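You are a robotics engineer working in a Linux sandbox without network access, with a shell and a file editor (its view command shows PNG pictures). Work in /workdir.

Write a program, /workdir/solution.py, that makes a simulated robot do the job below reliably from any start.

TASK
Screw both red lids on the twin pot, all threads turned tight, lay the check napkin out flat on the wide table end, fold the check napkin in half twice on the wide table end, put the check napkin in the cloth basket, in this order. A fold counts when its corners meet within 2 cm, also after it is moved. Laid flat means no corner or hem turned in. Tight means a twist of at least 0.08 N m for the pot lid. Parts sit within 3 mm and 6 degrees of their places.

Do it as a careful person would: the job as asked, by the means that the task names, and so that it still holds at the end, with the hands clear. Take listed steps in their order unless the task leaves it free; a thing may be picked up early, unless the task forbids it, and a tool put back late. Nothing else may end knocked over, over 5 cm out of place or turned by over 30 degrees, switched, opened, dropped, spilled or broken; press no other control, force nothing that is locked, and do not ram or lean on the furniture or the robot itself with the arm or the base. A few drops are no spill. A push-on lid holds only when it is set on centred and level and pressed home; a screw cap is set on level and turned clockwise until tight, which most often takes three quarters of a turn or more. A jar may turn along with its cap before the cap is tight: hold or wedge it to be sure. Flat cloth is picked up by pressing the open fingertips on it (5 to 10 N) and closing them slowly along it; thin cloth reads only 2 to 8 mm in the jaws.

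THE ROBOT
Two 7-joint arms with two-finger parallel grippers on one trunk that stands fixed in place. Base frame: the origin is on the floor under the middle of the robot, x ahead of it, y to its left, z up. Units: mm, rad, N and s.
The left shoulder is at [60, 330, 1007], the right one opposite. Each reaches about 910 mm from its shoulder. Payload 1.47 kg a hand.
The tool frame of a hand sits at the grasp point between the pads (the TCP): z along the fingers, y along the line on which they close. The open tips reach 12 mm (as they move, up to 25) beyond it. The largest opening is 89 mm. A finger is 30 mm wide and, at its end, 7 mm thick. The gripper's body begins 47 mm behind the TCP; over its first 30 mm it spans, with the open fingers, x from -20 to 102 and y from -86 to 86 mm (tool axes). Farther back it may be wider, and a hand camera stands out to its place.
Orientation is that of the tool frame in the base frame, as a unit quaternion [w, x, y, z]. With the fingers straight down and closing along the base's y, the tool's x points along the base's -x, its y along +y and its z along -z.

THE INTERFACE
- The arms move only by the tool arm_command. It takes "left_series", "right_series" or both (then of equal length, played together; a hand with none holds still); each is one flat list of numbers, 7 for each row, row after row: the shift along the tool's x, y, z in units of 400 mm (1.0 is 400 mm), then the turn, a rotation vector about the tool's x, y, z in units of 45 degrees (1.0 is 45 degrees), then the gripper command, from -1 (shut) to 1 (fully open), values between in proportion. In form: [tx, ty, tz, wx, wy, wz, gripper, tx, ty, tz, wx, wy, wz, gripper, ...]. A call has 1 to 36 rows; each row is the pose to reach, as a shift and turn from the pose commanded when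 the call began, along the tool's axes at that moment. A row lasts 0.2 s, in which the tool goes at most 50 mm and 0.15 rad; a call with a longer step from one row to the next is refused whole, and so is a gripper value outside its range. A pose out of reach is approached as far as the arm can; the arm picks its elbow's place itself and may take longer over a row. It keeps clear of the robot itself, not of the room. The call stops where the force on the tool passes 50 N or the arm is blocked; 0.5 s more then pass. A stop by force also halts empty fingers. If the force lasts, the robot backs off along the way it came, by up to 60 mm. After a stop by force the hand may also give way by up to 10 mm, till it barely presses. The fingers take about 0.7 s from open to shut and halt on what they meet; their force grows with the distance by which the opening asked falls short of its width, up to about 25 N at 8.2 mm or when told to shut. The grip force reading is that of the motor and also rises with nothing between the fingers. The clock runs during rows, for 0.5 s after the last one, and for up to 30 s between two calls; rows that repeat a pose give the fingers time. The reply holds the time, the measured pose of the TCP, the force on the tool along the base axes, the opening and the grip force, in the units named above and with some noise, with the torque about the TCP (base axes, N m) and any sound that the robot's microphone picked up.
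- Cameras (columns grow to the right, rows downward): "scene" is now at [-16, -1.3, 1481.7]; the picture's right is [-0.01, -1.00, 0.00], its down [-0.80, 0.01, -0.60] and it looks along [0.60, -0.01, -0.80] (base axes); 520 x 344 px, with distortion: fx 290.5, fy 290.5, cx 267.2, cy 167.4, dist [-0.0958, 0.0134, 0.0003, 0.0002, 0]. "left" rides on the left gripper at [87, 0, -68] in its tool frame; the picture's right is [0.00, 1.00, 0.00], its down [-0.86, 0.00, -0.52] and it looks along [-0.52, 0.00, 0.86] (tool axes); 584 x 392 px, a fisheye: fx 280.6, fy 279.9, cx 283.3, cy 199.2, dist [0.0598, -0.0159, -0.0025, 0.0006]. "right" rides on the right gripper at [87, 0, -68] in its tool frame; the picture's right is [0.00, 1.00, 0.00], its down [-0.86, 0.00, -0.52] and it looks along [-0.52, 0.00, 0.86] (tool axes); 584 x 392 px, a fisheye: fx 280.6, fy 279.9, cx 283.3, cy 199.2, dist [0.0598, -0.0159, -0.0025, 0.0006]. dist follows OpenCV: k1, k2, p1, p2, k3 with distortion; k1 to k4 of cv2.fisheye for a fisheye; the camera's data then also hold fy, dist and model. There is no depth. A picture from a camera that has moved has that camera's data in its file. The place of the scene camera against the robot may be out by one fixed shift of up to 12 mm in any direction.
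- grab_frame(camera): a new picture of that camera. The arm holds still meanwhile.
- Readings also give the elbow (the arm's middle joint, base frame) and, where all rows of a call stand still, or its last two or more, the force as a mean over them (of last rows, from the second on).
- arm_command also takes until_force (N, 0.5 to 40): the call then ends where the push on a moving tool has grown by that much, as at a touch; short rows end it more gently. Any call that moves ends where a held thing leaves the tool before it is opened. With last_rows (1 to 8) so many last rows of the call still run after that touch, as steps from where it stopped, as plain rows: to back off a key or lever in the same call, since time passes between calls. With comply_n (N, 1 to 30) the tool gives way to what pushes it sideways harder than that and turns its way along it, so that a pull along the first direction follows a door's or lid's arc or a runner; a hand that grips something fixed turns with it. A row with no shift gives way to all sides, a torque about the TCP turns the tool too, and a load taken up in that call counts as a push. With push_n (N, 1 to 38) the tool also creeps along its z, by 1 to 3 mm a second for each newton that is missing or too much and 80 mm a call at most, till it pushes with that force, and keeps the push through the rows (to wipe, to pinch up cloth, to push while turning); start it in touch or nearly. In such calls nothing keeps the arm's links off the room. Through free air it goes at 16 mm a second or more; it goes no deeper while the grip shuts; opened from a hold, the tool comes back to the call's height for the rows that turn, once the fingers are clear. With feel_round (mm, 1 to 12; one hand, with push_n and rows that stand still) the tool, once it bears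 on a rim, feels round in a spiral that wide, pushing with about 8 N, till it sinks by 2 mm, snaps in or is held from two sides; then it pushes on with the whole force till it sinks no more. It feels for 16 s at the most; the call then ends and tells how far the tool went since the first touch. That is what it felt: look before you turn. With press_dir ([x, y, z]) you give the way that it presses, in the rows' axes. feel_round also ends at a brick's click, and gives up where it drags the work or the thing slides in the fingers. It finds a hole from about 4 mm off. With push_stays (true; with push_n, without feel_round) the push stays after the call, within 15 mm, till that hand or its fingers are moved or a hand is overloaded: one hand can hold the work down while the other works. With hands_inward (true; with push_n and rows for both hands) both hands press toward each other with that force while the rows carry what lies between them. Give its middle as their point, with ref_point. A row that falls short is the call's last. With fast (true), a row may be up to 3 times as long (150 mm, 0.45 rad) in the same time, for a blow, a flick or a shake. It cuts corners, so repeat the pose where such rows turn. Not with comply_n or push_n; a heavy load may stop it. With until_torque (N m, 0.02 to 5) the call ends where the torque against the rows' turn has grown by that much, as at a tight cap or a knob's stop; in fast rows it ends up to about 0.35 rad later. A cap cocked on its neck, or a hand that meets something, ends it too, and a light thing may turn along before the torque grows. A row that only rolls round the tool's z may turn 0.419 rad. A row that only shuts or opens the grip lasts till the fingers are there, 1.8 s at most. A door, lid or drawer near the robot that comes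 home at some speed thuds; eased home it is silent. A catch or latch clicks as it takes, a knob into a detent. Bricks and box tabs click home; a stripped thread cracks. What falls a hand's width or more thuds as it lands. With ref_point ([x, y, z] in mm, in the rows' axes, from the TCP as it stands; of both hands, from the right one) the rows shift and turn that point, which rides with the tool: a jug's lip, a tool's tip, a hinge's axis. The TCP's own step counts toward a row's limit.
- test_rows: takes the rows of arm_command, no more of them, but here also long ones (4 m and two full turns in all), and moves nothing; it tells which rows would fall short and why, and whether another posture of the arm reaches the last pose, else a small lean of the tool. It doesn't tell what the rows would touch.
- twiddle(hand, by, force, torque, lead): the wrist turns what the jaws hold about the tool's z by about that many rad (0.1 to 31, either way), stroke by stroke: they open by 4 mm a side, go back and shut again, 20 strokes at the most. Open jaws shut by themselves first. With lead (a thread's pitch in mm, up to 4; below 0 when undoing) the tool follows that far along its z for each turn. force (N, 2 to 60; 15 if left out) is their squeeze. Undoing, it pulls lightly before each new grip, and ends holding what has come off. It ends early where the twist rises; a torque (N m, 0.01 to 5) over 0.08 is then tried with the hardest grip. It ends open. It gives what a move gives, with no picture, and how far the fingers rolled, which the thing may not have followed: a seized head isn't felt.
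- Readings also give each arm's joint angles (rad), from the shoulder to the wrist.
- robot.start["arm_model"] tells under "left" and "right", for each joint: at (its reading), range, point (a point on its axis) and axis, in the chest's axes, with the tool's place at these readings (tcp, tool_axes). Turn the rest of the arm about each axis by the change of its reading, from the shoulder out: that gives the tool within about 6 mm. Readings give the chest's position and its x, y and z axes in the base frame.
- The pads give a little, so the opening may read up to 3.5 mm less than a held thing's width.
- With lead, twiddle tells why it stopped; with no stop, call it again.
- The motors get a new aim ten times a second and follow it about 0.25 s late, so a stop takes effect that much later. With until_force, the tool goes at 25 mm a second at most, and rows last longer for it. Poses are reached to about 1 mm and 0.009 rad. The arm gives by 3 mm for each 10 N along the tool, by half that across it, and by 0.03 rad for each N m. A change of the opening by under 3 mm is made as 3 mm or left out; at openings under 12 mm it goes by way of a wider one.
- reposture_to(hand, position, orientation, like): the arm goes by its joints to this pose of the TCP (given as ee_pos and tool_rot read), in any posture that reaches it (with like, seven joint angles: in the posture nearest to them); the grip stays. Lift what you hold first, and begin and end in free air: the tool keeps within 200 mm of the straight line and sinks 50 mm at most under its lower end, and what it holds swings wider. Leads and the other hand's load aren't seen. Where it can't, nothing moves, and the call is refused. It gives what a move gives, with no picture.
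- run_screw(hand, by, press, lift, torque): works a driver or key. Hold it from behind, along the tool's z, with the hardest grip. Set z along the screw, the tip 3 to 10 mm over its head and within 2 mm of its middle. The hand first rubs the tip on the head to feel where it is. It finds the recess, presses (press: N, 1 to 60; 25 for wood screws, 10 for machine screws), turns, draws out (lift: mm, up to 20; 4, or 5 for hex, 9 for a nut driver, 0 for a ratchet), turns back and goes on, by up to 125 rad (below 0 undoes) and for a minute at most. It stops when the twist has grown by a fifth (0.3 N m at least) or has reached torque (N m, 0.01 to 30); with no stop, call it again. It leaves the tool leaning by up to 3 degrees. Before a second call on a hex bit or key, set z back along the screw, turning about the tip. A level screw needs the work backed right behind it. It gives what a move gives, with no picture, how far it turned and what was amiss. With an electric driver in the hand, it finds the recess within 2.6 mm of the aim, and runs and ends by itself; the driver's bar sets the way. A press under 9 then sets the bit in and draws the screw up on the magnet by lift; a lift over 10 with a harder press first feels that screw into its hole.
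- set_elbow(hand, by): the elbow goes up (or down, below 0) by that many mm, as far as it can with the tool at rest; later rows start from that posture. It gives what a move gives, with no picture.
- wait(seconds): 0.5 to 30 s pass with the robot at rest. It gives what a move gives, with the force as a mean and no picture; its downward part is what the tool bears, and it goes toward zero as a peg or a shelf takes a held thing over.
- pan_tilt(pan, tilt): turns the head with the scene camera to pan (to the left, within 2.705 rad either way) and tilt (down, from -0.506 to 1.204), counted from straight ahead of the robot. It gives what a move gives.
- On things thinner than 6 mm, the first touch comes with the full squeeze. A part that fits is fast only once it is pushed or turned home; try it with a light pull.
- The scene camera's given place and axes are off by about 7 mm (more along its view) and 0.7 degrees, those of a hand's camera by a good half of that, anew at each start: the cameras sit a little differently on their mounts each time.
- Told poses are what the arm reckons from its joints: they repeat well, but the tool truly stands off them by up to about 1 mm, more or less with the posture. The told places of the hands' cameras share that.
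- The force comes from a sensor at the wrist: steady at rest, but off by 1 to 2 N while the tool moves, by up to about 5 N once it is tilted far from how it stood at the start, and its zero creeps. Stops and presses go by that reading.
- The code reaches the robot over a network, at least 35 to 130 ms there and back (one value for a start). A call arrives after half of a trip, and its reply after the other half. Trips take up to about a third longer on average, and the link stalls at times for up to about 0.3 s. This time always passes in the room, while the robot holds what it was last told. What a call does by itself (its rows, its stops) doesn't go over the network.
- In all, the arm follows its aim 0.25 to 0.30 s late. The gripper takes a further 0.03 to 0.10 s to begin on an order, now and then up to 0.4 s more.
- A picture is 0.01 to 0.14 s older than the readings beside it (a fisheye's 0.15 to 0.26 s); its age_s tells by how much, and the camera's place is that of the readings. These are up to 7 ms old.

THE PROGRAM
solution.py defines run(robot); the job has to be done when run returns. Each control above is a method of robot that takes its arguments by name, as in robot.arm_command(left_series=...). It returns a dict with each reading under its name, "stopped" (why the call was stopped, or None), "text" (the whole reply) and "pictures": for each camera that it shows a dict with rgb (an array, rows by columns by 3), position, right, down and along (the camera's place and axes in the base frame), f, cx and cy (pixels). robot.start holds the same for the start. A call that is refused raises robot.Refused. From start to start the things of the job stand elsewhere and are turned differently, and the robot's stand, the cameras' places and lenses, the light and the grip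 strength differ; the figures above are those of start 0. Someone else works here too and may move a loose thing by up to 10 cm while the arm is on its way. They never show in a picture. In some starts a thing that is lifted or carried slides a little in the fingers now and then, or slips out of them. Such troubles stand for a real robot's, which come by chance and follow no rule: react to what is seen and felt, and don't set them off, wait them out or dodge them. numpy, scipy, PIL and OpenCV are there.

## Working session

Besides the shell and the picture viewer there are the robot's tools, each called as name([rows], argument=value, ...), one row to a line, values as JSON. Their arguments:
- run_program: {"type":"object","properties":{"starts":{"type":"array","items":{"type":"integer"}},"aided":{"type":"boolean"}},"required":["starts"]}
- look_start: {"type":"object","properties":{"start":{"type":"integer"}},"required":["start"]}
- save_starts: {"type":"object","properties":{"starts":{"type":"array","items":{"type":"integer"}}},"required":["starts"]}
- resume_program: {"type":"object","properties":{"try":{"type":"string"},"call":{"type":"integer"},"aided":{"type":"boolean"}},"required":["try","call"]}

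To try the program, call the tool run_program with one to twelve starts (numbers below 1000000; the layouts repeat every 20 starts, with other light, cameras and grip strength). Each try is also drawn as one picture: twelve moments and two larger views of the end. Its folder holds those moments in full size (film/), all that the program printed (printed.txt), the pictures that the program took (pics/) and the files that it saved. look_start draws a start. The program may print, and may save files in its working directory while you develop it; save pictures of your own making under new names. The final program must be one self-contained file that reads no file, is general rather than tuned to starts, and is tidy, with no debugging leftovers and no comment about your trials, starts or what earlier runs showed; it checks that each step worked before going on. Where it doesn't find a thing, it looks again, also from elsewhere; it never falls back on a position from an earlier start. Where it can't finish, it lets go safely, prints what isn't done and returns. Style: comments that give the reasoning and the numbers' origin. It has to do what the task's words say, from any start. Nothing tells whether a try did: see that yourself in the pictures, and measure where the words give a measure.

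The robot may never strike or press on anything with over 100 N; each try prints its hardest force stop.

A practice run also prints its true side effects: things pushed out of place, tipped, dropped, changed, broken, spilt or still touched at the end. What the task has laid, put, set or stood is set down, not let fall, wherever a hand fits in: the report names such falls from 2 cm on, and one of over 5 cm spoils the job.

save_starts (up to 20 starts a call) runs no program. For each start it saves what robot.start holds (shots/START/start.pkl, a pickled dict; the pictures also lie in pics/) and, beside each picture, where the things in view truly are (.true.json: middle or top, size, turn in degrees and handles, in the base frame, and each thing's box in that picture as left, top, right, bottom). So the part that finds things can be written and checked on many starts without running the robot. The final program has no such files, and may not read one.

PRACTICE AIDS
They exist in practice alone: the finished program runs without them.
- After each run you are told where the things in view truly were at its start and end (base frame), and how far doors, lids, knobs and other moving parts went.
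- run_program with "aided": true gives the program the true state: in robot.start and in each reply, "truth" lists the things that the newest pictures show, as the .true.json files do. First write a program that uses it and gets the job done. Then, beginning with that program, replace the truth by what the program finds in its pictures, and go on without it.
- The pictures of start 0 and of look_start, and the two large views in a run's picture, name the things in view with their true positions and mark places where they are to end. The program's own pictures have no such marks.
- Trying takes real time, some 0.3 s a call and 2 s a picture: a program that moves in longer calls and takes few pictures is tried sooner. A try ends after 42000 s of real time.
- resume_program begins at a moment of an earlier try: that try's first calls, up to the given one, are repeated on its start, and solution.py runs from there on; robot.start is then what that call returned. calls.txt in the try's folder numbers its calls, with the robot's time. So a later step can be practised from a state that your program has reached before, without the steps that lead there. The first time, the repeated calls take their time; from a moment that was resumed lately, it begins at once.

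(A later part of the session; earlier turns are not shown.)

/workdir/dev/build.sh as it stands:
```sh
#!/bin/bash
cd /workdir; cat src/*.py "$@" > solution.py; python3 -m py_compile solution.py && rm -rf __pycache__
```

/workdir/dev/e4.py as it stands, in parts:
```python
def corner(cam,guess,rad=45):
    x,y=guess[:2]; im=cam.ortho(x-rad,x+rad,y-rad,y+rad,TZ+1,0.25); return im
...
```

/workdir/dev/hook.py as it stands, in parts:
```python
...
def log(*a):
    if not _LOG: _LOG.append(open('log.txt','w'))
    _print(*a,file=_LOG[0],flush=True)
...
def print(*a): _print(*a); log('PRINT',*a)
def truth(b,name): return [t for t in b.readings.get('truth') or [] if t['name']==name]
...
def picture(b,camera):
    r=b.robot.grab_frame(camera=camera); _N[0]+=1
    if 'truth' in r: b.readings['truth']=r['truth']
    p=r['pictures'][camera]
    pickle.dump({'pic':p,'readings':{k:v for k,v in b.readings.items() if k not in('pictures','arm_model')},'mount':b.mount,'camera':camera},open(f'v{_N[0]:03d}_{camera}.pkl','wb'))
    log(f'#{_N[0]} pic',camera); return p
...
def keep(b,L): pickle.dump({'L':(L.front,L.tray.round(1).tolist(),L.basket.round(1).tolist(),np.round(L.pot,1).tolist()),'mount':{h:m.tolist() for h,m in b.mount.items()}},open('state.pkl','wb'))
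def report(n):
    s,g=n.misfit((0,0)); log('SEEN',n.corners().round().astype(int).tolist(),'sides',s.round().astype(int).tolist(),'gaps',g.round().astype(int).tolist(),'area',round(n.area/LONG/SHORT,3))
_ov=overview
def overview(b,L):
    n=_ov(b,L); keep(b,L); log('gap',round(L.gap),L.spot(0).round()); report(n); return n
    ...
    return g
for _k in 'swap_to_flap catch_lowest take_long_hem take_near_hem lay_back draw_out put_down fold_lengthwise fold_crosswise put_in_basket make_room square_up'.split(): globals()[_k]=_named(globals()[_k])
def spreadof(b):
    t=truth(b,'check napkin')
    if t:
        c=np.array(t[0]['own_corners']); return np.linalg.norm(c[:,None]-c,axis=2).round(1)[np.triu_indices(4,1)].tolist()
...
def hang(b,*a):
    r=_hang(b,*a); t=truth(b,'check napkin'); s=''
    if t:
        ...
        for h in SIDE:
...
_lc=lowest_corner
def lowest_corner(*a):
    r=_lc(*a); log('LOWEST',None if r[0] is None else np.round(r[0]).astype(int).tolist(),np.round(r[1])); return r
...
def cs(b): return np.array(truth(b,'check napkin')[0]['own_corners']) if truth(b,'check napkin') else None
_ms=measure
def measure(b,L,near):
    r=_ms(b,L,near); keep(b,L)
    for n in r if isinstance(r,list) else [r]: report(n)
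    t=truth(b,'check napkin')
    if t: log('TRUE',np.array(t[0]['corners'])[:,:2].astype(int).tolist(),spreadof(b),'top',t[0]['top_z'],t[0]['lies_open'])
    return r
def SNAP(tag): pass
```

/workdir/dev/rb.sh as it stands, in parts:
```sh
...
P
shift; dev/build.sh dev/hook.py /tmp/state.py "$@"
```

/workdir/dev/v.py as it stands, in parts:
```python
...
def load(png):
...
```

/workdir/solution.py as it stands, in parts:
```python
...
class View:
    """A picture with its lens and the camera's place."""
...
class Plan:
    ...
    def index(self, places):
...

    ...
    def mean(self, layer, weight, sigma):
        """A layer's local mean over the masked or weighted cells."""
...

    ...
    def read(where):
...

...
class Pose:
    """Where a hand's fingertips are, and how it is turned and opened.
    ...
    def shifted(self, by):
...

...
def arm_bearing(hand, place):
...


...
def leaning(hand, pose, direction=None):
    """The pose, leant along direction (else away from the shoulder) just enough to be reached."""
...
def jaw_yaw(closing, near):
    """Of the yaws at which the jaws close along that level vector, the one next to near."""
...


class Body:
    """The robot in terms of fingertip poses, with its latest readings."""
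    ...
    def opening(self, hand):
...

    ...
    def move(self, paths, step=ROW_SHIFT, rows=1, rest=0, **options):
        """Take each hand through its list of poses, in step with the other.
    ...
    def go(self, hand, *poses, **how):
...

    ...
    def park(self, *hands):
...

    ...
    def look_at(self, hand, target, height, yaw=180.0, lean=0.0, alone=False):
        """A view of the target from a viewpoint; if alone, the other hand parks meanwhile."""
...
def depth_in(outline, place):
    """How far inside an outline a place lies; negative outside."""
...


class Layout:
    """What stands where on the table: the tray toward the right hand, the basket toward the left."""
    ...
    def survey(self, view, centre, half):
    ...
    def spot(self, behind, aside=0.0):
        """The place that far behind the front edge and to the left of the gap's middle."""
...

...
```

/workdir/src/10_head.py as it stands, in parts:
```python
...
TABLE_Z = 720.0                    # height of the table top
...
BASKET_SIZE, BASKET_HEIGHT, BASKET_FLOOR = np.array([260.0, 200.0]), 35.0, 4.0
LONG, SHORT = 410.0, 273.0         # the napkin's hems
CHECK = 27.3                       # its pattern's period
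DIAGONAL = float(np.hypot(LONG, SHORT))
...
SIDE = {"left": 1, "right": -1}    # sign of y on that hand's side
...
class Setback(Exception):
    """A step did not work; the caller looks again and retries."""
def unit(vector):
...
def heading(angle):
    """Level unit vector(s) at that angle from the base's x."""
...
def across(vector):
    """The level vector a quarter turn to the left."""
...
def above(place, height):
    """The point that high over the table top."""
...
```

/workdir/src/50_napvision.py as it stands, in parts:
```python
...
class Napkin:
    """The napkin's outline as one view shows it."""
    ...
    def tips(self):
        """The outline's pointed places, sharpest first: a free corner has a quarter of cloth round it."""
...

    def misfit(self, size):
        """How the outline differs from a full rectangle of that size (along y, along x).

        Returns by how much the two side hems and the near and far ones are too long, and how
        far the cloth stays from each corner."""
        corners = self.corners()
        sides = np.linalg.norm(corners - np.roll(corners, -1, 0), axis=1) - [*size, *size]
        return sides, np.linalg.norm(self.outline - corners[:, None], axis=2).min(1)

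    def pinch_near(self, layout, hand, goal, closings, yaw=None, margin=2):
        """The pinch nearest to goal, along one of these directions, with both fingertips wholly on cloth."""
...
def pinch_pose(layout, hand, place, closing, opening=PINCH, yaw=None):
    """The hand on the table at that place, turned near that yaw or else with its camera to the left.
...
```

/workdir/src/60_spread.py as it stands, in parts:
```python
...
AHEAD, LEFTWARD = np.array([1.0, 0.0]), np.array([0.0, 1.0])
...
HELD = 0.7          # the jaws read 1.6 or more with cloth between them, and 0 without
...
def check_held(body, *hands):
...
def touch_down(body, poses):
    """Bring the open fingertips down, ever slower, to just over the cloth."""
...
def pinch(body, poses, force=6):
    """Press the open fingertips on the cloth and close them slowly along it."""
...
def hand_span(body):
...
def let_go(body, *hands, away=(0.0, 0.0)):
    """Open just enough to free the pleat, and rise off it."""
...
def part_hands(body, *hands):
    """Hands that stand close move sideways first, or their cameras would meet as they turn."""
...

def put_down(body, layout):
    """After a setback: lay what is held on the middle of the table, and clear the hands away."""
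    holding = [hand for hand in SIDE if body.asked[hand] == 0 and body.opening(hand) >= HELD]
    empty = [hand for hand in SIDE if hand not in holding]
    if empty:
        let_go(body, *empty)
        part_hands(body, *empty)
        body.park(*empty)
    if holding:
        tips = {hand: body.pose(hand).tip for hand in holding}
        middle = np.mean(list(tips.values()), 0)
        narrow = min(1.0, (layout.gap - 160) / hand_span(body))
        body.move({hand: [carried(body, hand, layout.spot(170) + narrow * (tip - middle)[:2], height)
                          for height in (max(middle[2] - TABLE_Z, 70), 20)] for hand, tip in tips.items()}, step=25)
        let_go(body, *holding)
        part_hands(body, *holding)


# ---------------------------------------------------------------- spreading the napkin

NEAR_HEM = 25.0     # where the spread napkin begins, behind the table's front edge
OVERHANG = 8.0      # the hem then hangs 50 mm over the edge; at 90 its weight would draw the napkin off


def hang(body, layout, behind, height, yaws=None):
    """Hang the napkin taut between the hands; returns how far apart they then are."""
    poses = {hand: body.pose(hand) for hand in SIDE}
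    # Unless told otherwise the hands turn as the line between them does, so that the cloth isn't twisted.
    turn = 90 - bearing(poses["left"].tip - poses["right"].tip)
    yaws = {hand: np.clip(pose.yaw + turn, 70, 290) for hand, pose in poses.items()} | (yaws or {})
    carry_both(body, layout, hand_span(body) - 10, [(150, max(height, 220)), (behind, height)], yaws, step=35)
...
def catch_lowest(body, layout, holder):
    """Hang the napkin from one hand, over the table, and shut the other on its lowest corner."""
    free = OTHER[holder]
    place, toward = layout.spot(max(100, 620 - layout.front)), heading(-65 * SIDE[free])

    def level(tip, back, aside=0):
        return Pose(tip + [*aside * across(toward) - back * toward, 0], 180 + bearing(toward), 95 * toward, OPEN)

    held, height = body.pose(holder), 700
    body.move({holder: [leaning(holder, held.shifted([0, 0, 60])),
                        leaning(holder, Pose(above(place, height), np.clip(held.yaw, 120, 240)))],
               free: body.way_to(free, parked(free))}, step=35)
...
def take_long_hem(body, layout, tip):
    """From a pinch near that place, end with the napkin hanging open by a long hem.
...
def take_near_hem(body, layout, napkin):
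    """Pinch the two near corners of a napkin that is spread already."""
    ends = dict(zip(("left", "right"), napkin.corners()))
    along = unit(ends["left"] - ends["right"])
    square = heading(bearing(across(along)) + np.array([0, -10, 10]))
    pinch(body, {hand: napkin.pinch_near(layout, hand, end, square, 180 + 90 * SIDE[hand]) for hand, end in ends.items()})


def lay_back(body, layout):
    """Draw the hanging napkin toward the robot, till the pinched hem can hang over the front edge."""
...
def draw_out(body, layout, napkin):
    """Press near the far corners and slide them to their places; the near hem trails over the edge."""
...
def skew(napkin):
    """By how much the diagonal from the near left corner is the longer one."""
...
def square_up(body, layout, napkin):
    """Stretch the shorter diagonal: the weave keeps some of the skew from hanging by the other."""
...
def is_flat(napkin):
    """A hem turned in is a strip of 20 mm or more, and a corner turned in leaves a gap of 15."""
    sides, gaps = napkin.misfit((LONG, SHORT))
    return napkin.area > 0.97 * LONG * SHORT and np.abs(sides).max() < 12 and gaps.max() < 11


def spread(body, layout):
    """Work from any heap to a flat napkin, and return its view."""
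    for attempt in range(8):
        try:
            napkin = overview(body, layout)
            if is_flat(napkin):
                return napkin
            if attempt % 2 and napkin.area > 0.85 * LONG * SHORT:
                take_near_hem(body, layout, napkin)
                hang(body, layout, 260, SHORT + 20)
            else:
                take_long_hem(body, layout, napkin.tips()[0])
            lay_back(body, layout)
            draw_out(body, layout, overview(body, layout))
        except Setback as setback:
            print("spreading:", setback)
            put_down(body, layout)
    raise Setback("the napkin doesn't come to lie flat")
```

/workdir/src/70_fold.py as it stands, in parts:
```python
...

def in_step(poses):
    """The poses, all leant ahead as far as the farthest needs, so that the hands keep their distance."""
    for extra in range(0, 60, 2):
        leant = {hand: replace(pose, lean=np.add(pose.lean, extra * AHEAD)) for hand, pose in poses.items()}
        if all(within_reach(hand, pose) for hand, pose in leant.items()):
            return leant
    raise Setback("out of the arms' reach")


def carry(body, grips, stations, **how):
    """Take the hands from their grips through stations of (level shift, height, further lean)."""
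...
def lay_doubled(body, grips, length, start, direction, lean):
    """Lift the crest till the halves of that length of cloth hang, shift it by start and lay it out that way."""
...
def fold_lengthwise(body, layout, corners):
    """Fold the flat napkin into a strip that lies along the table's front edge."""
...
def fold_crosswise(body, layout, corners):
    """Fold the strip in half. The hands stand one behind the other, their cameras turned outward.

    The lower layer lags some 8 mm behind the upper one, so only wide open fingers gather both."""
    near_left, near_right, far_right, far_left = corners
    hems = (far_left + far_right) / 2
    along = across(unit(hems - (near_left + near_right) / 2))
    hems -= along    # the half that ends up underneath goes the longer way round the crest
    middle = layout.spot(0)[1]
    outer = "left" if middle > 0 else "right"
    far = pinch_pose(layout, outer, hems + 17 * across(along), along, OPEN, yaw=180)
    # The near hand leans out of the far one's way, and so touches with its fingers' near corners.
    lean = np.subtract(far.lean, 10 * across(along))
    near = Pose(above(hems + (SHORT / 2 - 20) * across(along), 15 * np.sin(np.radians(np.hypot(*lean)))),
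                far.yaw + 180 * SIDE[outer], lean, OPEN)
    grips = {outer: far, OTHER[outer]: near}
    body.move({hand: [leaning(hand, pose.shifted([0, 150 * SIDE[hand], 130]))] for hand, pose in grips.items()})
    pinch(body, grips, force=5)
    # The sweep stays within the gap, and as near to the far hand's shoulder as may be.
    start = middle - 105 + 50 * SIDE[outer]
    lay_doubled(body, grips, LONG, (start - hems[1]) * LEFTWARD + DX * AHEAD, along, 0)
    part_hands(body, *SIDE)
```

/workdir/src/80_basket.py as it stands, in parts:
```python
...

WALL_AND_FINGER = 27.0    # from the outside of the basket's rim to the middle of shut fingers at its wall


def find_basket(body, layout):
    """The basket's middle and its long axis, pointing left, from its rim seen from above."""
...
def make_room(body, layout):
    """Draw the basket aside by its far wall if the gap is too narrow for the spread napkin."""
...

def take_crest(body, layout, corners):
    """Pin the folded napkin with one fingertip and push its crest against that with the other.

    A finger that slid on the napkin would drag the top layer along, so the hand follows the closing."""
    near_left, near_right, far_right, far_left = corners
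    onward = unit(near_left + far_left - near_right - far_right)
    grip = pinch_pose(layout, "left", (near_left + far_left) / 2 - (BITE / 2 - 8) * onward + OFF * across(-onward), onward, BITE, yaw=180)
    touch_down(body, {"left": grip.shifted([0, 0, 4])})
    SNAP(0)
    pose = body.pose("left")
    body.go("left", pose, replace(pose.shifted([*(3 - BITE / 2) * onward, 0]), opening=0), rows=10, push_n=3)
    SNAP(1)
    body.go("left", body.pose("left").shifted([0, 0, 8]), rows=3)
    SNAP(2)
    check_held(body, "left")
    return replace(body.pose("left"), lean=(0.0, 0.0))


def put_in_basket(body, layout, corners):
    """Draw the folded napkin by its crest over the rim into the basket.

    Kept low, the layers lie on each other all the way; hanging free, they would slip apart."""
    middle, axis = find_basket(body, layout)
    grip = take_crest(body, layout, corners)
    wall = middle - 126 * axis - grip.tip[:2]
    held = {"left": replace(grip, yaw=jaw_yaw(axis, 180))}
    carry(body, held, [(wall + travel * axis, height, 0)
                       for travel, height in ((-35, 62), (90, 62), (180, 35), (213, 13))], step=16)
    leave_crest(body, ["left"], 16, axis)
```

```bash
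cd /workdir; cp -r src /tmp/src_old; python3 - <<'P'
import re
def sub(f,a,b,n=1):
    s=open(f).read(); assert s.count(a)>=1,(f,a); open(f,'w').write(s.replace(a,b) if n==0 else s.replace(a,b,n))
sub('src/10_head.py','CHECK = 27.3 ','CHECK = 30.3 ')
# vision helpers
sub('src/50_napvision.py','''    def misfit(self, size):
        """How the outline differs from a full rectangle of that size (along y, along x).

        Returns by how much the two side hems and the near and far ones are too long, and how
        far the cloth stays from each corner."""
        corners = self.corners()
        sides = np.linalg.norm(corners - np.roll(corners, -1, 0), axis=1) - [*size, *size]
        return sides, np.linalg.norm(self.outline - corners[:, None], axis=2).min(1)
''','''    def corner_gaps(self):
        """How far the cloth stays from each of its corners."""
        return np.linalg.norm(self.outline - self.corners()[:, None], axis=2).min(1)
''')
sub('src/50_napvision.py','''def lowest_corner(''','''def side_lengths(corners):
    """Of the near, right, far and left side."""
    return np.linalg.norm(corners - np.roll(corners, -1, 0), axis=1)


def lowest_corner(''')
sub('src/60_spread.py','''    sides, gaps = napkin.misfit((LONG, SHORT))
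    return napkin.area > 0.97 * LONG * SHORT and np.abs(sides).max() < 12 and gaps.max() < 11
''','''    misfit = np.abs(side_lengths(napkin.corners()) - [LONG, SHORT, LONG, SHORT])
    return napkin.area > 0.97 * LONG * SHORT and misfit.max() < 14 and napkin.corner_gaps().max() < 11
''')
sub('src/60_spread.py','''    place, toward = layout.spot(max(100, 620 - layout.front)), heading(-65 * SIDE[free])''',
'''    place, toward = np.array([max(layout.front + 100, 620), 0.0]), heading(-65 * SIDE[free])''')
s=open('src/60_spread.py').read()
a=s.index('def put_down'); b=s.index('# ---------------------------------------------------------------- spreading')
s=s[:a]+'''def put_down(body, layout):
    """Lay what is held on the middle of the table, and clear the hands away."""
    holding = [hand for hand in SIDE if body.asked[hand] == 0 and body.opening(hand) >= HELD]
    empty = [hand for hand in SIDE if hand not in holding]
    if empty:
        let_go(body, *empty)
        part_hands(body, *empty)
        body.park(*empty)
    if holding:
        poses = {hand: body.pose(hand) for hand in holding}
        middle = np.mean([pose.tip for pose in poses.values()], 0)
        narrow = min(1.0, (layout.gap - 160) / hand_span(body))
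        # Hands that stand close keep the lean that holds their wrists apart.
        close = hand_span(body) < 130
        body.move({hand: [leaning(hand, Pose(above(layout.spot(170) + narrow * (pose.tip - middle)[:2], height),
                                             pose.yaw, np.multiply(close, pose.lean)), AHEAD)
                          for height in (max(middle[2] - TABLE_Z, 70), 20)] for hand, pose in poses.items()}, step=25)
        let_go(body, *holding)
        part_hands(body, *holding)


def recover(body, layout, setback):
    """Say what went wrong and free the hands; a stop on the way leaves them less far to go."""
    print("napkin:", setback)
    for _ in range(3):
        with suppress(Setback):
            return put_down(body, layout)


'''+s[b:]
a=s.index('def spread(')
s=s[:a]+'''def spread(body, layout):
    """Work from any heap to a flat and square napkin, and return its middle."""
    last = None
    for _ in range(12):
        try:
            napkin = overview(body, layout)
            if is_flat(napkin):
                if abs(skew(napkin)) < (12 if last is square_up else 7):
                    return napkin.middle
                last = square_up
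                square_up(body, layout, napkin)
                continue
            if last in (take_long_hem, square_up) and napkin.area > 0.85 * LONG * SHORT:
                last = take_near_hem
                take_near_hem(body, layout, napkin)
            else:
                last = take_long_hem
                take_long_hem(body, layout, napkin.tips()[0])
            lay_back(body, layout)
            draw_out(body, layout, overview(body, layout))
        except Setback as setback:
            recover(body, layout, setback)
    raise Setback("the napkin doesn't come to lie flat")
'''
s=s.replace('''    pinch(body, {hand: napkin.pinch_near(layout, hand, end, square, 180 + 90 * SIDE[hand]) for hand, end in ends.items()})
''','''    pinch(body, {hand: napkin.pinch_near(layout, hand, end, square, 180 + 90 * SIDE[hand]) for hand, end in ends.items()})
    hang(body, layout, 260, SHORT + 20)
''')
open('src/60_spread.py','w').write(s)

s=open('src/70_fold.py').read()
a=s.index('def measure'); b=s.index('def in_step')
s=s[:a]+'''def measure(body, near):
    """The corners of the napkin that lies near that place, seen from opposite sides.

    A hand camera's tilt shifts what it sees by up to 10 mm; in the mean of the two views that cancels."""
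    hand = "left" if near[1] > 60 else "right"
    back = np.clip(180 - 170 * SIDE[hand], *(arm_bearing(hand, near) + np.array([15, 345])))
    views = [body.look_at(hand, above(near, 0), 380, yaw, lean, alone=True) for yaw, lean in ((180, 16), (back, 0))]
    return np.mean([Napkin(view, near, (220, 330)).corners() for view in views], 0)


'''+s[b:]
s=s.replace('''    # The sweep stays within the gap, and as near to the far hand's shoulder as may be.
    start = middle - 105 + 50 * SIDE[outer]
    lay_doubled(body, grips, LONG, (start - hems[1]) * LEFTWARD + DX * AHEAD, along, 0)
''','''    # The sweep, 220 long, lies toward the far hand's shoulder, but ends 70 short of the basket.
    start = middle + min(50 * SIDE[outer] - 105, layout.gap / 2 - 290)
    lay_doubled(body, grips, LONG, (start - hems[1]) * LEFTWARD, along, 0)
''')
s+='''

# A fold's outline is as much too large as its layers lie askew. With the corners met, the round
# crests make it this large:
STRIP_WIDTH, PACKET_LENGTH = SHORT / 2 + 2, LONG / 2 + 6


def strip_error(corners):
    """How far apart the corners lie after the first fold, whose crest is the near side."""
    near, right, far, left = side_lengths(corners)
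    return float(np.hypot(2 * (max(left, right) - STRIP_WIDTH), far - near))


def packet_error(corners):
    """How far apart the corners lie after the second fold, whose crest is the left side."""
    near, right, far, left = side_lengths(corners)
    return float(np.hypot(2 * (far - PACKET_LENGTH), 1.4 * (right - STRIP_WIDTH)))
'''
open('src/70_fold.py','w').write(s)

s=open('src/80_basket.py').read()
a=s.index('def take_crest')
s=s[:a]+'''def take_crest(body, layout, corners):
    """Pinch the very nose of the second crest; a wider bite would draw the top layer along.

    The hand gives way to the hind finger as it closes. A bite that misses shifts nothing."""
    near_left, near_right, far_right, far_left = corners
    onward = unit(near_left + far_left - near_right - far_right)
    for past in (1, -3, -7):    # where the leading pad comes down, counted from the outline
        grip = pinch_pose(layout, "left", (near_left + far_left) / 2 + (past - NOSE / 2) * onward, onward, NOSE, yaw=180)
        touch_down(body, {"left": grip.shifted([0, 0, 4])})
        pose = body.pose("left")
        with suppress(Setback):
            body.go("left", pose, replace(pose.shifted([*-NOSE / 4 * onward, 0]), opening=0), rows=6, push_n=2)
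            body.go("left", body.pose("left").shifted([*12 * onward, 14]), rows=3)
            check_held(body, "left")
            return body.pose("left")
        body.grip(["left"], NOSE)
    raise Setback("the folded napkin's crest can't be taken")


def put_in_basket(body, layout, corners):
    """Draw the folded napkin by its crest over the rim into the basket, and return the basket's middle.

    Kept low, the layers lie on each other all the way; hanging free, they would slip apart."""
    middle, axis = find_basket(body, layout)
    grip = take_crest(body, layout, corners)
    # The path runs a little near the robot, which keeps the four loose corners off the far wall.
    wall = middle - (BASKET_SIZE[0] / 2 - 4) * axis + 8 * across(axis) - grip.tip[:2]
    carry(body, {"left": Pose(grip.tip, jaw_yaw(axis, 180))},
          [(wall + travel * axis, height, 0) for travel, height in ((-30, 50), (90, 50), (185, 30), (219, 12))],
          step=16, rest=2)
    body.grip(["left"], 20)
    body.go("left", leaning("left", body.pose("left").shifted([0, 0, 70]), AHEAD), step=15)
    return middle
'''
s=s.replace('''middle of shut fingers at its wall
''','''middle of shut fingers at its wall
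NOSE = 24.0               # opening for the bite on a folded napkin's crest
''')
open('src/80_basket.py','w').write(s)
open('src/90_main.py','w').write('''

# ---------------------------------------------------------------- the job

ROUNDS = 5
# The task allows 20 mm between the corners; the rest is for what the pictures don't tell.
STRIP_LIMIT, PACKET_LIMIT = 13.0, 16.0


def find_layout(body):
    """The table as the head sees it, else as a hand does. The head ends looking at the table."""
    layout = Layout()
    body.park(*SIDE)
    body.robot.pan_tilt(pan=0.0, tilt=0.92)
    for camera in ("scene", *SIDE):
        with suppress(Setback):
            view = (View(body.picture(camera)) if camera == "scene"
                    else body.look_at(camera, above((600, 0), 0), 480, lean=24, alone=True))
            layout.survey(view, (620, 0), (380, 850))
            return layout
    raise Setback("the table with the tray and the basket is not in view")


def require(what, error, limit):
    if error > limit:
        raise Setback(f"{what} the corners lie some {error:.0f} mm apart")


def stow_napkin(body, layout, slack):
    """One round from spreading to the basket, with every result measured."""
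    fold_lengthwise(body, layout, measure(body, spread(body, layout)))
    strip = measure(body, layout.spot(NEAR_HEM + SHORT / 4))
    require("after the first fold", strip_error(strip), STRIP_LIMIT + slack)
    fold_crosswise(body, layout, strip)
    packet = measure(body, layout.spot(NEAR_HEM + SHORT / 4, 70))
    require("after the second fold", packet_error(packet), PACKET_LIMIT + slack)
    packet = measure(body, put_in_basket(body, layout, packet))
    if min(depth_in(layout.basket, corner) for corner in packet) < -5:
        raise Setback("the napkin doesn't lie inside the basket")
    require("in the basket", packet_error(packet), PACKET_LIMIT + slack)


def do_napkin(body, layout):
    overview(body, layout)
    make_room(body, layout)
    for done in range(ROUNDS):
        try:
            # Each round is a little less strict, since a near miss is likelier to count than not.
            return stow_napkin(body, layout, slack=1.5 * done)
        except Setback as setback:
            recover(body, layout, setback)
    raise Setback("no round came out right")


def run(robot):
    body, undone = Body(robot), ["screwing the lids on", "folding the napkin into the basket"]
    try:
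        layout = find_layout(body)
        for step in (screw_lids, do_napkin):
            step(body, layout)
            undone.pop(0)
        print("done")
    except Setback as setback:
        print(f"not done: {'; '.join(undone)} ({setback})")
    with suppress(Setback):
        body.park(*SIDE)
''')
# dev hook
s=open('dev/hook.py').read()
a=s.index('def report(n)'); b=s.index('_ov=overview')
s=s[:a]+'''def report(n):
    c=n.corners(); log('SEEN',c.round().astype(int).tolist(),'sides',side_lengths(c).round().astype(int).tolist(),'gaps',n.corner_gaps().round().astype(int).tolist(),'area',round(n.area/LONG/SHORT,3),'skew',round(skew(n)))
'''+s[b:]
a=s.index('_ms=measure'); b=s.index('def SNAP')
s=s[:a]+'''_ms=measure; _L=[]
def measure(b,near):
    r=_ms(b,near)
    t=truth(b,'check napkin')
    log('MEAS',r.round().astype(int).tolist(),side_lengths(r).round(1).tolist(),'strip',round(strip_error(r),1),'packet',round(packet_error(r),1))
    if t: log('TRUE',np.array(t[0]['own_corners']).astype(int).tolist(),spreadof(b),'top',t[0]['top_z'],t[0]['lies_open'])
    return r
_dn=do_napkin
def do_napkin(b,L):
    b.stage='nap'; log('NAPKIN t',b.readings['clock'],round(_time.time()-_T0)); return _dn(b,L)
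'''
s=s.replace("make_room square_up'","make_room square_up take_crest'")
open('dev/hook.py','w').write(s)
P
cat > dev/full.py <<'P'
ROUNDS=2
_run=run
def run(robot):
    f=robot.pan_tilt
    def g(**k): _N[0]+=1; return f(**k)
    robot.pan_tilt=g
    _run(robot); print('real',round(_time.time()-_T0))
P
dev/build.sh dev/hook.py dev/full.py; python3 -m pyflakes solution.py 2>/dev/null | head; python3 - <<'P'
import json,glob
for i in range(20):
    f=glob.glob(f'/workdir/shots/{i}/*/*scene*.true.json')+glob.glob(f'/workdir/shots/{i}/*scene*.true.json')
    if not f: print(i,'none'); continue
    t=json.load(open(f[0])); t=t if isinstance(t,list) else t.get('things',t)
    print(i,[(x['name'][:9],[int(v) for v in x.get('centre',x.get('top'))[:2]]) for x in t if any(k in x['name'] for k in ('basket','tray','napkin'))])
P
```

```text
0 [('check nap', [581, 20]), ('cloth bas', [538, 342]), ('cloth bas', [538, 342])]
1 [('check nap', [731, -79]), ('cloth bas', [667, 238]), ('cloth bas', [667, 238])]
2 [('check nap', [531, 70]), ('cloth bas', [478, 394]), ('pot tray', [483, -234]), ('cloth bas', [478, 394])]
3 [('check nap', [681, 21]), ('cloth bas', [609, 397]), ('cloth bas', [609, 397])]
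4 [('check nap', [581, 120]), ('cloth bas', [519, 438]), ('cloth bas', [519, 438])]
5 [('check nap', [581, 70]), ('cloth bas', [500, 425]), ('cloth bas', [500, 425]), ('pot tray', [539, -239])]
6 [('check nap', [631, -80]), ('cloth bas', [566, 297]), ('cloth bas', [566, 297])]
7 [('check nap', [681, 21]), ('cloth bas', [643, 409])]
8 [('check nap', [581, 20]), ('cloth bas', [515, 438]), ('cloth bas', [515, 438])]
9 [('check nap', [681, 71]), ('cloth bas', [616, 481])]
10 [('check nap', [581, 20]), ('cloth bas', [530, 392]), ('cloth bas', [530, 392]), ('pot tray', [533, -324])]
11 [('check nap', [631, 20]), ('cloth bas', [590, 350]), ('cloth bas', [590, 350]), ('pot tray', [583, -286])]
12 [('check nap', [581, 20]), ('cloth bas', [530, 357]), ('pot tray', [536, -291]), ('cloth bas', [530, 357])]
13 [('check nap', [531, 20]), ('cloth bas', [476, 331]), ('cloth bas', [476, 331]), ('pot tray', [481, -326])]
14 [('check nap', [631, 20]), ('cloth bas', [589, 376]), ('cloth bas', [589, 376]), ('pot tray', [585, -287])]
15 [('check nap', [631, 20]), ('cloth bas', [571, 359]), ('cloth bas', [571, 359])]
16 [('check nap', [531, 120]), ('cloth bas', [443, 497]), ('cloth bas', [443, 497]), ('pot tray', [478, -197])]
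17 [('check nap', [631, 20]), ('cloth bas', [578, 404]), ('cloth bas', [578, 404]), ('pot tray', [588, -309])]
18 [('check nap', [631, 70]), ('cloth bas', [560, 464]), ('cloth bas', [560, 464])]
19 [('check nap', [581, -30]), ('cloth bas', [511, 367]), ('pot tray', [535, -360]), ('cloth bas', [511, 367])]
```

run_program(starts=[60,61,62,64,66,67,69,71,73,76], aided=true)

```text
start 60: the program ran to its end; ended at 761 s after 299 calls; force stops 0; side effects: none; picture: runs/056_start60/film.png
truly, at the start (base frame, mm): twin pot middle [602.0, -281.0, 759.0], turned -98.0 degrees; pot lid middle [504.0, -222.0, 731.0], turned -98.0 degrees; pot lid middle [491.0, -311.0, 731.0], turned -98.0 degrees; check napkin middle [581.0, 20.0, 739.0], its own corners [[518.0, 74.0, 724.0], [560.0, -60.0, 731.0], [533.0, -91.0, 738.0], [625.0, 94.0, 721.0]], 30% lying open; wide table end top [565.0, 0.0, 720.0], turned 90.0 degrees; cloth basket top [538.0, 342.0, 724.0], turned -94.0 degrees; dish cloth middle [481.0, -601.0, 723.0], its own corners [[544.0, -657.0, 721.0], [545.0, -650.0, 723.0], [542.0, -650.0, 724.0], [539.0, -655.0, 725.0]], 27% lying open; cloth basket middle [538.0, 342.0, 737.0], turned -94.0 degrees; food container middle [660.0, -590.0, 746.0], turned 94.0 degrees
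truly, at the end (base frame, mm): twin pot middle [607.0, -282.0, 759.0], turned -100.0 degrees; pot lid middle [614.0, -241.0, 790.0], turned -98.0 degrees; pot lid middle [599.0, -322.0, 790.0], turned -100.0 degrees; check napkin middle [554.0, 378.0, 726.0], its own corners [[612.0, 277.0, 730.0], [618.0, 278.0, 731.0], [616.0, 277.0, 733.0], [612.0, 277.0, 729.0]], 26% lying open; wide table end top [565.0, 0.0, 720.0], turned 90.0 degrees; cloth basket top [561.0, 378.0, 724.0], turned -90.0 degrees; dish cloth middle [481.0, -601.0, 723.0], its own corners [[544.0, -657.0, 721.0], [545.0, -650.0, 723.0], [542.0, -650.0, 724.0], [539.0, -655.0, 725.0]], 27% lying open; cloth basket middle [561.0, 378.0, 737.0], turned -90.0 degrees; pot tray middle [549.0, -274.0, 726.0], turned -98.0 degrees; food container middle [660.0, -590.0, 746.0], turned 94.0 degrees; pastry brush middle [695.0, 541.0, 726.0], turned -92.0 degrees
lids: the lid is not in the fingers
napkin: in the basket the corners lie some 17 mm apart
napkin: the napkin is not in the fingers
done
real 3172

start 61: the program ran to its end; ended at 1520 s after 598 calls; force stops 0; side effects: none; picture: runs/056_start61/film.png
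truly, at the start (base frame, mm): twin pot middle [733.0, -419.0, 759.0], turned -90.0 degrees; pot lid middle [627.0, -375.0, 731.0], turned -90.0 degrees; pot lid middle [628.0, -465.0, 731.0], turned -90.0 degrees; check napkin middle [731.0, -79.0, 739.0], its own corners [[668.0, -26.0, 724.0], [710.0, -160.0, 731.0], [683.0, -190.0, 738.0], [775.0, -6.0, 721.0]], 30% lying open; wide table end top [715.0, -100.0, 720.0], turned 90.0 degrees; cloth basket top [667.0, 238.0, 724.0], turned -89.0 degrees; cloth basket middle [667.0, 238.0, 737.0], turned -89.0 degrees; dish cloth middle [631.0, -701.0, 723.0], its own corners [[694.0, -757.0, 721.0], [695.0, -750.0, 723.0], [692.0, -750.0, 724.0], [689.0, -755.0, 725.0]], 27% lying open
truly, at the end (base frame, mm): twin pot middle [740.0, -420.0, 759.0], turned -94.0 degrees; pot lid middle [743.0, -379.0, 790.0], turned -92.0 degrees; pot lid middle [737.0, -461.0, 790.0], turned -94.0 degrees; check napkin middle [691.0, -156.0, 725.0], its own corners [[566.0, -347.0, 723.0], [702.0, -93.0, 730.0], [717.0, 66.0, 727.0], [816.0, -305.0, 735.0]], 64% lying open; wide table end top [715.0, -100.0, 720.0], turned 90.0 degrees; cloth basket top [667.0, 238.0, 724.0], turned -89.0 degrees; pot tray middle [683.0, -420.0, 726.0], turned -91.0 degrees
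napkin: the arm fell short
napkin: stopped in row 7 (right hand): the held thing left the tool; the commanded pose is now the measured one
napkin: no place to pinch the napkin
napkin: the napkin is not in the fingers
napkin: stopped in row 3 (right hand): the held thing left the tool; the commanded pose is now the measured one
napkin: the napkin doesn't come to lie flat
not done: folding the napkin into the basket (no round came out right)
real 7127

start 62: the program ran to its end; ended at 1222 s after 501 calls; force stops 0; side effects: none; picture: runs/056_start62/film.png
truly, at the start (base frame, mm): twin pot middle [538.0, -239.0, 759.0], turned -95.0 degrees; pot lid middle [438.0, -185.0, 731.0], turned -95.0 degrees; pot lid middle [429.0, -274.0, 731.0], turned -95.0 degrees; check napkin middle [531.0, 70.0, 739.0], its own corners [[468.0, 124.0, 724.0], [510.0, -10.0, 731.0], [483.0, -41.0, 738.0], [575.0, 144.0, 721.0]], 30% lying open; wide table end top [515.0, 50.0, 720.0], turned 90.0 degrees; cloth basket top [478.0, 393.0, 724.0], turned -101.0 degrees; cloth basket middle [478.0, 393.0, 737.0], turned -101.0 degrees; pot tray middle [483.0, -234.0, 726.0], turned -95.0 degrees; pastry brush middle [645.0, 590.0, 726.0], turned -94.0 degrees
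truly, at the end (base frame, mm): twin pot middle [549.0, -238.0, 759.0], turned -98.0 degrees; pot lid middle [555.0, -198.0, 790.0], turned -95.0 degrees; pot lid middle [543.0, -279.0, 790.0], turned -99.0 degrees; check napkin middle [429.0, 69.0, 723.0], its own corners [[493.0, -135.0, 721.0], [467.0, 272.0, 720.0], [487.0, 271.0, 750.0], [490.0, -137.0, 732.0]], 49% lying open; wide table end top [515.0, 50.0, 720.0], turned 90.0 degrees; cloth basket top [483.0, 422.0, 724.0], turned -101.0 degrees; cloth basket middle [483.0, 422.0, 737.0], turned -101.0 degrees; dish cloth middle [431.0, -551.0, 723.0], its own corners [[494.0, -607.0, 721.0], [495.0, -600.0, 723.0], [492.0, -600.0, 724.0], [489.0, -605.0, 725.0]], 27% lying open; pot tray middle [487.0, -234.0, 726.0], turned -95.0 degrees; food container middle [610.0, -540.0, 746.0], turned 94.0 degrees; pastry brush middle [645.0, 590.0, 726.0], turned -94.0 degrees
lids: the lid has slid in the fingers
napkin: in the basket the corners lie some 21 mm apart
napkin: after the first fold the corners lie some 17 mm apart
not done: folding the napkin into the basket (no round came out right)
real 5104

start 64: the program ran to its end; ended at 757 s after 336 calls; force stops 1, the hardest at 50 N; side effects: none; picture: runs/056_start64/film.png
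truly, at the start (base frame, mm): twin pot middle [580.0, -205.0, 759.0], turned -86.0 degrees; pot lid middle [472.0, -168.0, 731.0], turned -86.0 degrees; pot lid middle [479.0, -258.0, 731.0], turned -86.0 degrees; check napkin middle [581.0, 120.0, 739.0], its own corners [[518.0, 174.0, 724.0], [560.0, 40.0, 731.0], [533.0, 9.0, 738.0], [625.0, 194.0, 721.0]], 30% lying open; wide table end top [565.0, 100.0, 720.0], turned 90.0 degrees; cloth basket top [519.0, 438.0, 724.0], turned -85.0 degrees; cloth basket middle [519.0, 438.0, 737.0], turned -85.0 degrees; pot tray middle [525.0, -209.0, 726.0], turned -86.0 degrees
truly, at the end (base frame, mm): twin pot middle [583.0, -203.0, 759.0], turned -84.0 degrees; pot lid middle [578.0, -162.0, 790.0], turned -87.0 degrees; pot lid middle [587.0, -244.0, 790.0], turned -60.0 degrees; check napkin middle [511.0, 456.0, 727.0], its own corners [[579.0, 360.0, 729.0], [576.0, 357.0, 728.0], [578.0, 359.0, 738.0], [579.0, 360.0, 728.0]], 26% lying open; wide table end top [565.0, 100.0, 720.0], turned 90.0 degrees; cloth basket top [520.0, 459.0, 724.0], turned -87.0 degrees; dish cloth middle [481.0, -501.0, 723.0], its own corners [[544.0, -557.0, 721.0], [545.0, -550.0, 723.0], [542.0, -550.0, 724.0], [539.0, -555.0, 725.0]], 27% lying open; cloth basket middle [520.0, 459.0, 737.0], turned -87.0 degrees; pot tray middle [527.0, -209.0, 726.0], turned -86.0 degrees; food container middle [660.0, -490.0, 746.0], turned 94.0 degrees
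lids: stopped in row 1 (right hand): the force on the tool passed its limit at 50 N (the readings are from after the stop); the commanded pose is now the measured one
napkin: after the first fold the corners lie some 22 mm apart
napkin: in the basket the corners lie some 18 mm apart
not done: folding the napkin into the basket (no round came out right)
real 2995

start 66: the program ran to its end; ended at 714 s after 294 calls; force stops 0; side effects: none; picture: runs/056_start66/film.png
truly, at the start (base frame, mm): twin pot middle [631.0, -406.0, 759.0], turned -96.0 degrees; pot lid middle [531.0, -349.0, 731.0], turned -96.0 degrees; pot lid middle [521.0, -439.0, 731.0], turned -96.0 degrees; check napkin middle [631.0, -80.0, 739.0], its own corners [[568.0, -26.0, 724.0], [610.0, -160.0, 731.0], [583.0, -190.0, 738.0], [675.0, -6.0, 721.0]], 30% lying open; wide table end top [615.0, -100.0, 720.0], turned 90.0 degrees; cloth basket top [566.0, 297.0, 724.0], turned -86.0 degrees; cloth basket middle [566.0, 297.0, 737.0], turned -86.0 degrees; dish cloth middle [531.0, -701.0, 723.0], its own corners [[594.0, -757.0, 721.0], [595.0, -750.0, 723.0], [592.0, -750.0, 724.0], [589.0, -755.0, 725.0]], 27% lying open
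truly, at the end (base frame, mm): twin pot middle [640.0, -408.0, 759.0], turned -99.0 degrees; pot lid middle [647.0, -368.0, 790.0], turned -112.0 degrees; pot lid middle [634.0, -449.0, 790.0], turned -99.0 degrees; check napkin middle [530.0, -63.0, 722.0], its own corners [[592.0, -271.0, 724.0], [598.0, 142.0, 730.0], [595.0, 142.0, 721.0], [590.0, -272.0, 724.0]], 52% lying open; wide table end top [615.0, -100.0, 720.0], turned 90.0 degrees; cloth basket top [566.0, 297.0, 724.0], turned -86.0 degrees; pot tray middle [579.0, -400.0, 726.0], turned -97.0 degrees; cloth basket middle [566.0, 297.0, 737.0], turned -86.0 degrees; dish cloth middle [531.0, -701.0, 723.0], its own corners [[594.0, -757.0, 721.0], [595.0, -750.0, 723.0], [592.0, -750.0, 724.0], [589.0, -755.0, 725.0]], 27% lying open
napkin: stopped in row 6 (left hand): the arm was blocked (forearm on something outside); the commanded pose is now the measured one
napkin: the arm fell short
napkin: the arm fell short
not done: folding the napkin into the basket (no round came out right)
real 2987

start 67: the program ran to its end; ended at 699 s after 284 calls; force stops 0; side effects: none; picture: runs/056_start67/film.png
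truly, at the start (base frame, mm): twin pot middle [690.0, -310.0, 759.0], turned -90.0 degrees; pot lid middle [585.0, -265.0, 731.0], turned -90.0 degrees; pot lid middle [585.0, -355.0, 731.0], turned -90.0 degrees; check napkin middle [681.0, 20.0, 739.0], its own corners [[618.0, 74.0, 724.0], [660.0, -60.0, 731.0], [633.0, -91.0, 738.0], [725.0, 94.0, 721.0]], 30% lying open; wide table end top [665.0, 0.0, 720.0], turned 90.0 degrees; cloth basket top [643.0, 409.0, 724.0], turned -89.0 degrees; dish cloth middle [581.0, -601.0, 723.0], its own corners [[644.0, -657.0, 721.0], [645.0, -650.0, 723.0], [642.0, -650.0, 724.0], [639.0, -655.0, 725.0]], 27% lying open; cloth basket middle [643.0, 409.0, 737.0], turned -89.0 degrees; food container middle [760.0, -590.0, 746.0], turned 94.0 degrees
truly, at the end (base frame, mm): twin pot middle [692.0, -311.0, 759.0], turned -94.0 degrees; pot lid middle [695.0, -270.0, 790.0], turned -98.0 degrees; pot lid middle [690.0, -352.0, 790.0], turned -94.0 degrees; check napkin middle [578.0, 117.0, 723.0], its own corners [[656.0, 20.0, 722.0], [638.0, 24.0, 724.0], [637.0, 24.0, 726.0], [651.0, 46.0, 722.0]], 27% lying open; wide table end top [665.0, 0.0, 720.0], turned 90.0 degrees; cloth basket top [643.0, 409.0, 724.0], turned -89.0 degrees; dish cloth middle [581.0, -601.0, 723.0], its own corners [[644.0, -657.0, 721.0], [645.0, -650.0, 723.0], [642.0, -650.0, 724.0], [639.0, -655.0, 725.0]], 27% lying open; cloth basket middle [643.0, 409.0, 737.0], turned -89.0 degrees; pot tray middle [637.0, -311.0, 726.0], turned -90.0 degrees
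lids: the lid is not in the fingers
lids: the pot is not in view
napkin: after the second fold the corners lie some 38 mm apart
napkin: after the second fold the corners lie some 42 mm apart
not done: folding the napkin into the basket (no round came out right)
real 3023

start 69: the program ran to its end; ended at 957 s after 388 calls; force stops 0; side effects: none; picture: runs/056_start69/film.png
truly, at the start (base frame, mm): twin pot middle [683.0, -279.0, 759.0], turned -107.0 degrees; pot lid middle [595.0, -206.0, 731.0], turned -107.0 degrees; pot lid middle [569.0, -292.0, 731.0], turned -107.0 degrees; check napkin middle [681.0, 71.0, 739.0], its own corners [[618.0, 124.0, 724.0], [660.0, -10.0, 731.0], [633.0, -40.0, 738.0], [725.0, 144.0, 721.0]], 30% lying open; wide table end top [665.0, 50.0, 720.0], turned 90.0 degrees; cloth basket top [616.0, 481.0, 724.0], turned -97.0 degrees; dish cloth middle [581.0, -551.0, 723.0], its own corners [[644.0, -607.0, 721.0], [645.0, -600.0, 723.0], [642.0, -600.0, 724.0], [639.0, -605.0, 725.0]], 27% lying open
truly, at the end (base frame, mm): twin pot middle [690.0, -279.0, 759.0], turned -111.0 degrees; pot lid middle [705.0, -241.0, 790.0], turned -109.0 degrees; pot lid middle [675.0, -318.0, 790.0], turned -111.0 degrees; check napkin middle [609.0, 485.0, 728.0], its own corners [[636.0, 360.0, 728.0], [654.0, 387.0, 726.0], [672.0, 394.0, 725.0], [659.0, 383.0, 732.0]], 28% lying open; wide table end top [665.0, 50.0, 720.0], turned 90.0 degrees; cloth basket top [616.0, 481.0, 724.0], turned -97.0 degrees; dish cloth middle [581.0, -551.0, 723.0], its own corners [[644.0, -607.0, 721.0], [645.0, -600.0, 723.0], [642.0, -600.0, 724.0], [639.0, -605.0, 725.0]], 27% lying open; cloth basket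 middle [616.0, 481.0, 737.0], turned -97.0 degrees; pot tray middle [633.0, -263.0, 726.0], turned -107.0 degrees
napkin: no place to pinch the napkin
napkin: after the second fold the corners lie some 25 mm apart
napkin: the hanging napkin's corner can't be caught
napkin: the napkin is not in the fingers
napkin: in the basket the corners lie some 51 mm apart
not done: folding the napkin into the basket (no round came out right)
real 3989

start 71: the program ran to its end; ended at 976 s after 384 calls; force stops 0; side effects: cloth basket was pushed out of place; picture: runs/056_start71/film.png
truly, at the start (base frame, mm): twin pot middle [638.0, -282.0, 759.0], turned -86.0 degrees; pot lid middle [531.0, -244.0, 731.0], turned -86.0 degrees; pot lid middle [536.0, -334.0, 731.0], turned -86.0 degrees; check napkin middle [631.0, 20.0, 739.0], its own corners [[568.0, 74.0, 724.0], [610.0, -60.0, 731.0], [583.0, -90.0, 738.0], [675.0, 94.0, 721.0]], 30% lying open; wide table end top [615.0, 0.0, 720.0], turned 90.0 degrees; cloth basket top [590.0, 350.0, 724.0], turned -92.0 degrees; dish cloth middle [531.0, -601.0, 723.0], its own corners [[594.0, -657.0, 721.0], [595.0, -650.0, 723.0], [592.0, -650.0, 724.0], [589.0, -655.0, 725.0]], 27% lying open; food container middle [710.0, -590.0, 746.0], turned 94.0 degrees
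truly, at the end (base frame, mm): twin pot middle [641.0, -281.0, 759.0], turned -87.0 degrees; pot lid middle [639.0, -240.0, 790.0], turned -87.0 degrees; pot lid middle [643.0, -322.0, 790.0], turned -87.0 degrees; check napkin middle [635.0, 381.0, 727.0], its own corners [[697.0, 283.0, 729.0], [702.0, 286.0, 728.0], [703.0, 283.0, 735.0], [699.0, 286.0, 728.0]], 26% lying open; wide table end top [615.0, 0.0, 720.0], turned 90.0 degrees; cloth basket top [643.0, 383.0, 724.0], turned -87.0 degrees; dish cloth middle [531.0, -601.0, 723.0], its own corners [[594.0, -657.0, 721.0], [595.0, -650.0, 723.0], [592.0, -650.0, 724.0], [589.0, -655.0, 725.0]], 27% lying open; pot tray middle [585.0, -285.0, 726.0], turned -87.0 degrees; cloth basket middle [643.0, 383.0, 737.0], turned -87.0 degrees
napkin: the napkin is not in the fingers
napkin: after the first fold the corners lie some 15 mm apart
done
real 4780

start 73: the program ran to its end; ended at 1247 s after 496 calls; force stops 1, the hardest at 150 N; side effects: none; picture: runs/056_start73/film.png
truly, at the start (base frame, mm): twin pot middle [536.0, -323.0, 759.0], turned -87.0 degrees; pot lid middle [429.0, -284.0, 731.0], turned -87.0 degrees; pot lid middle [434.0, -374.0, 731.0], turned -87.0 degrees; check napkin middle [531.0, 20.0, 739.0], its own corners [[468.0, 74.0, 724.0], [510.0, -60.0, 731.0], [483.0, -91.0, 738.0], [575.0, 94.0, 721.0]], 30% lying open; wide table end top [515.0, 0.0, 720.0], turned 90.0 degrees; cloth basket top [476.0, 331.0, 724.0], turned -88.0 degrees; cloth basket middle [476.0, 331.0, 737.0], turned -88.0 degrees; pot tray middle [481.0, -326.0, 726.0], turned -87.0 degrees
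truly, at the end (base frame, mm): twin pot middle [540.0, -321.0, 759.0], turned -88.0 degrees; pot lid middle [539.0, -280.0, 790.0], turned -88.0 degrees; pot lid middle [542.0, -362.0, 790.0], turned -88.0 degrees; check napkin middle [428.0, -26.0, 722.0], its own corners [[488.0, 182.0, 730.0], [494.0, -232.0, 724.0], [492.0, -232.0, 723.0], [475.0, 169.0, 721.0]], 51% lying open; wide table end top [515.0, 0.0, 720.0], turned 90.0 degrees; cloth basket top [477.0, 335.0, 724.0], turned -88.0 degrees; cloth basket middle [477.0, 335.0, 737.0], turned -88.0 degrees; pot tray middle [483.0, -326.0, 726.0], turned -87.0 degrees; dish cloth middle [431.0, -601.0, 723.0], its own corners [[494.0, -657.0, 721.0], [495.0, -650.0, 723.0], [492.0, -650.0, 724.0], [489.0, -655.0, 725.0]], 27% lying open; food container middle [610.0, -590.0, 746.0], turned 94.0 degrees; pastry brush middle [645.0, 540.0, 726.0], turned -94.0 degrees
napkin: the arm fell short
napkin: found no long hem
napkin: the arm fell short
not done: folding the napkin into the basket (no round came out right)
real 6693

start 76: the program ran to its end; ended at 751 s after 298 calls; force stops 0; side effects: none; picture: runs/056_start76/film.png
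truly, at the start (base frame, mm): twin pot middle [533.0, -192.0, 759.0], turned -86.0 degrees; pot lid middle [425.0, -155.0, 731.0], turned -86.0 degrees; pot lid middle [432.0, -245.0, 731.0], turned -86.0 degrees; check napkin middle [531.0, 120.0, 739.0], its own corners [[468.0, 174.0, 724.0], [510.0, 40.0, 731.0], [483.0, 9.0, 738.0], [575.0, 194.0, 721.0]], 30% lying open; wide table end top [515.0, 100.0, 720.0], turned 90.0 degrees; cloth basket top [443.0, 497.0, 724.0], turned -91.0 degrees; pot tray middle [478.0, -197.0, 726.0], turned -86.0 degrees; cloth basket middle [443.0, 497.0, 737.0], turned -91.0 degrees
truly, at the end (base frame, mm): twin pot middle [536.0, -190.0, 759.0], turned -86.0 degrees; pot lid middle [533.0, -150.0, 790.0], turned -86.0 degrees; pot lid middle [538.0, -231.0, 790.0], turned -87.0 degrees; check napkin middle [428.0, 220.0, 725.0], its own corners [[507.0, 140.0, 721.0], [491.0, 116.0, 721.0], [461.0, 102.0, 721.0], [472.0, 131.0, 729.0]], 27% lying open; wide table end top [515.0, 100.0, 720.0], turned 90.0 degrees; cloth basket top [443.0, 499.0, 724.0], turned -91.0 degrees; cloth basket middle [443.0, 499.0, 737.0], turned -91.0 degrees; dish cloth middle [431.0, -501.0, 723.0], its own corners [[494.0, -557.0, 721.0], [495.0, -550.0, 723.0], [492.0, -550.0, 724.0], [489.0, -555.0, 725.0]], 27% lying open; food container middle [610.0, -490.0, 746.0], turned 94.0 degrees; pot tray middle [480.0, -196.0, 726.0], turned -86.0 degrees; pastry brush middle [645.0, 640.0, 726.0], turned -94.0 degrees
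napkin: the arm fell short
napkin: stopped in row 9 (left hand): the arm was blocked (arm near the other arm); the commanded pose is now the measured one
not done: folding the napkin into the basket (no round came out right)
real 3570
```

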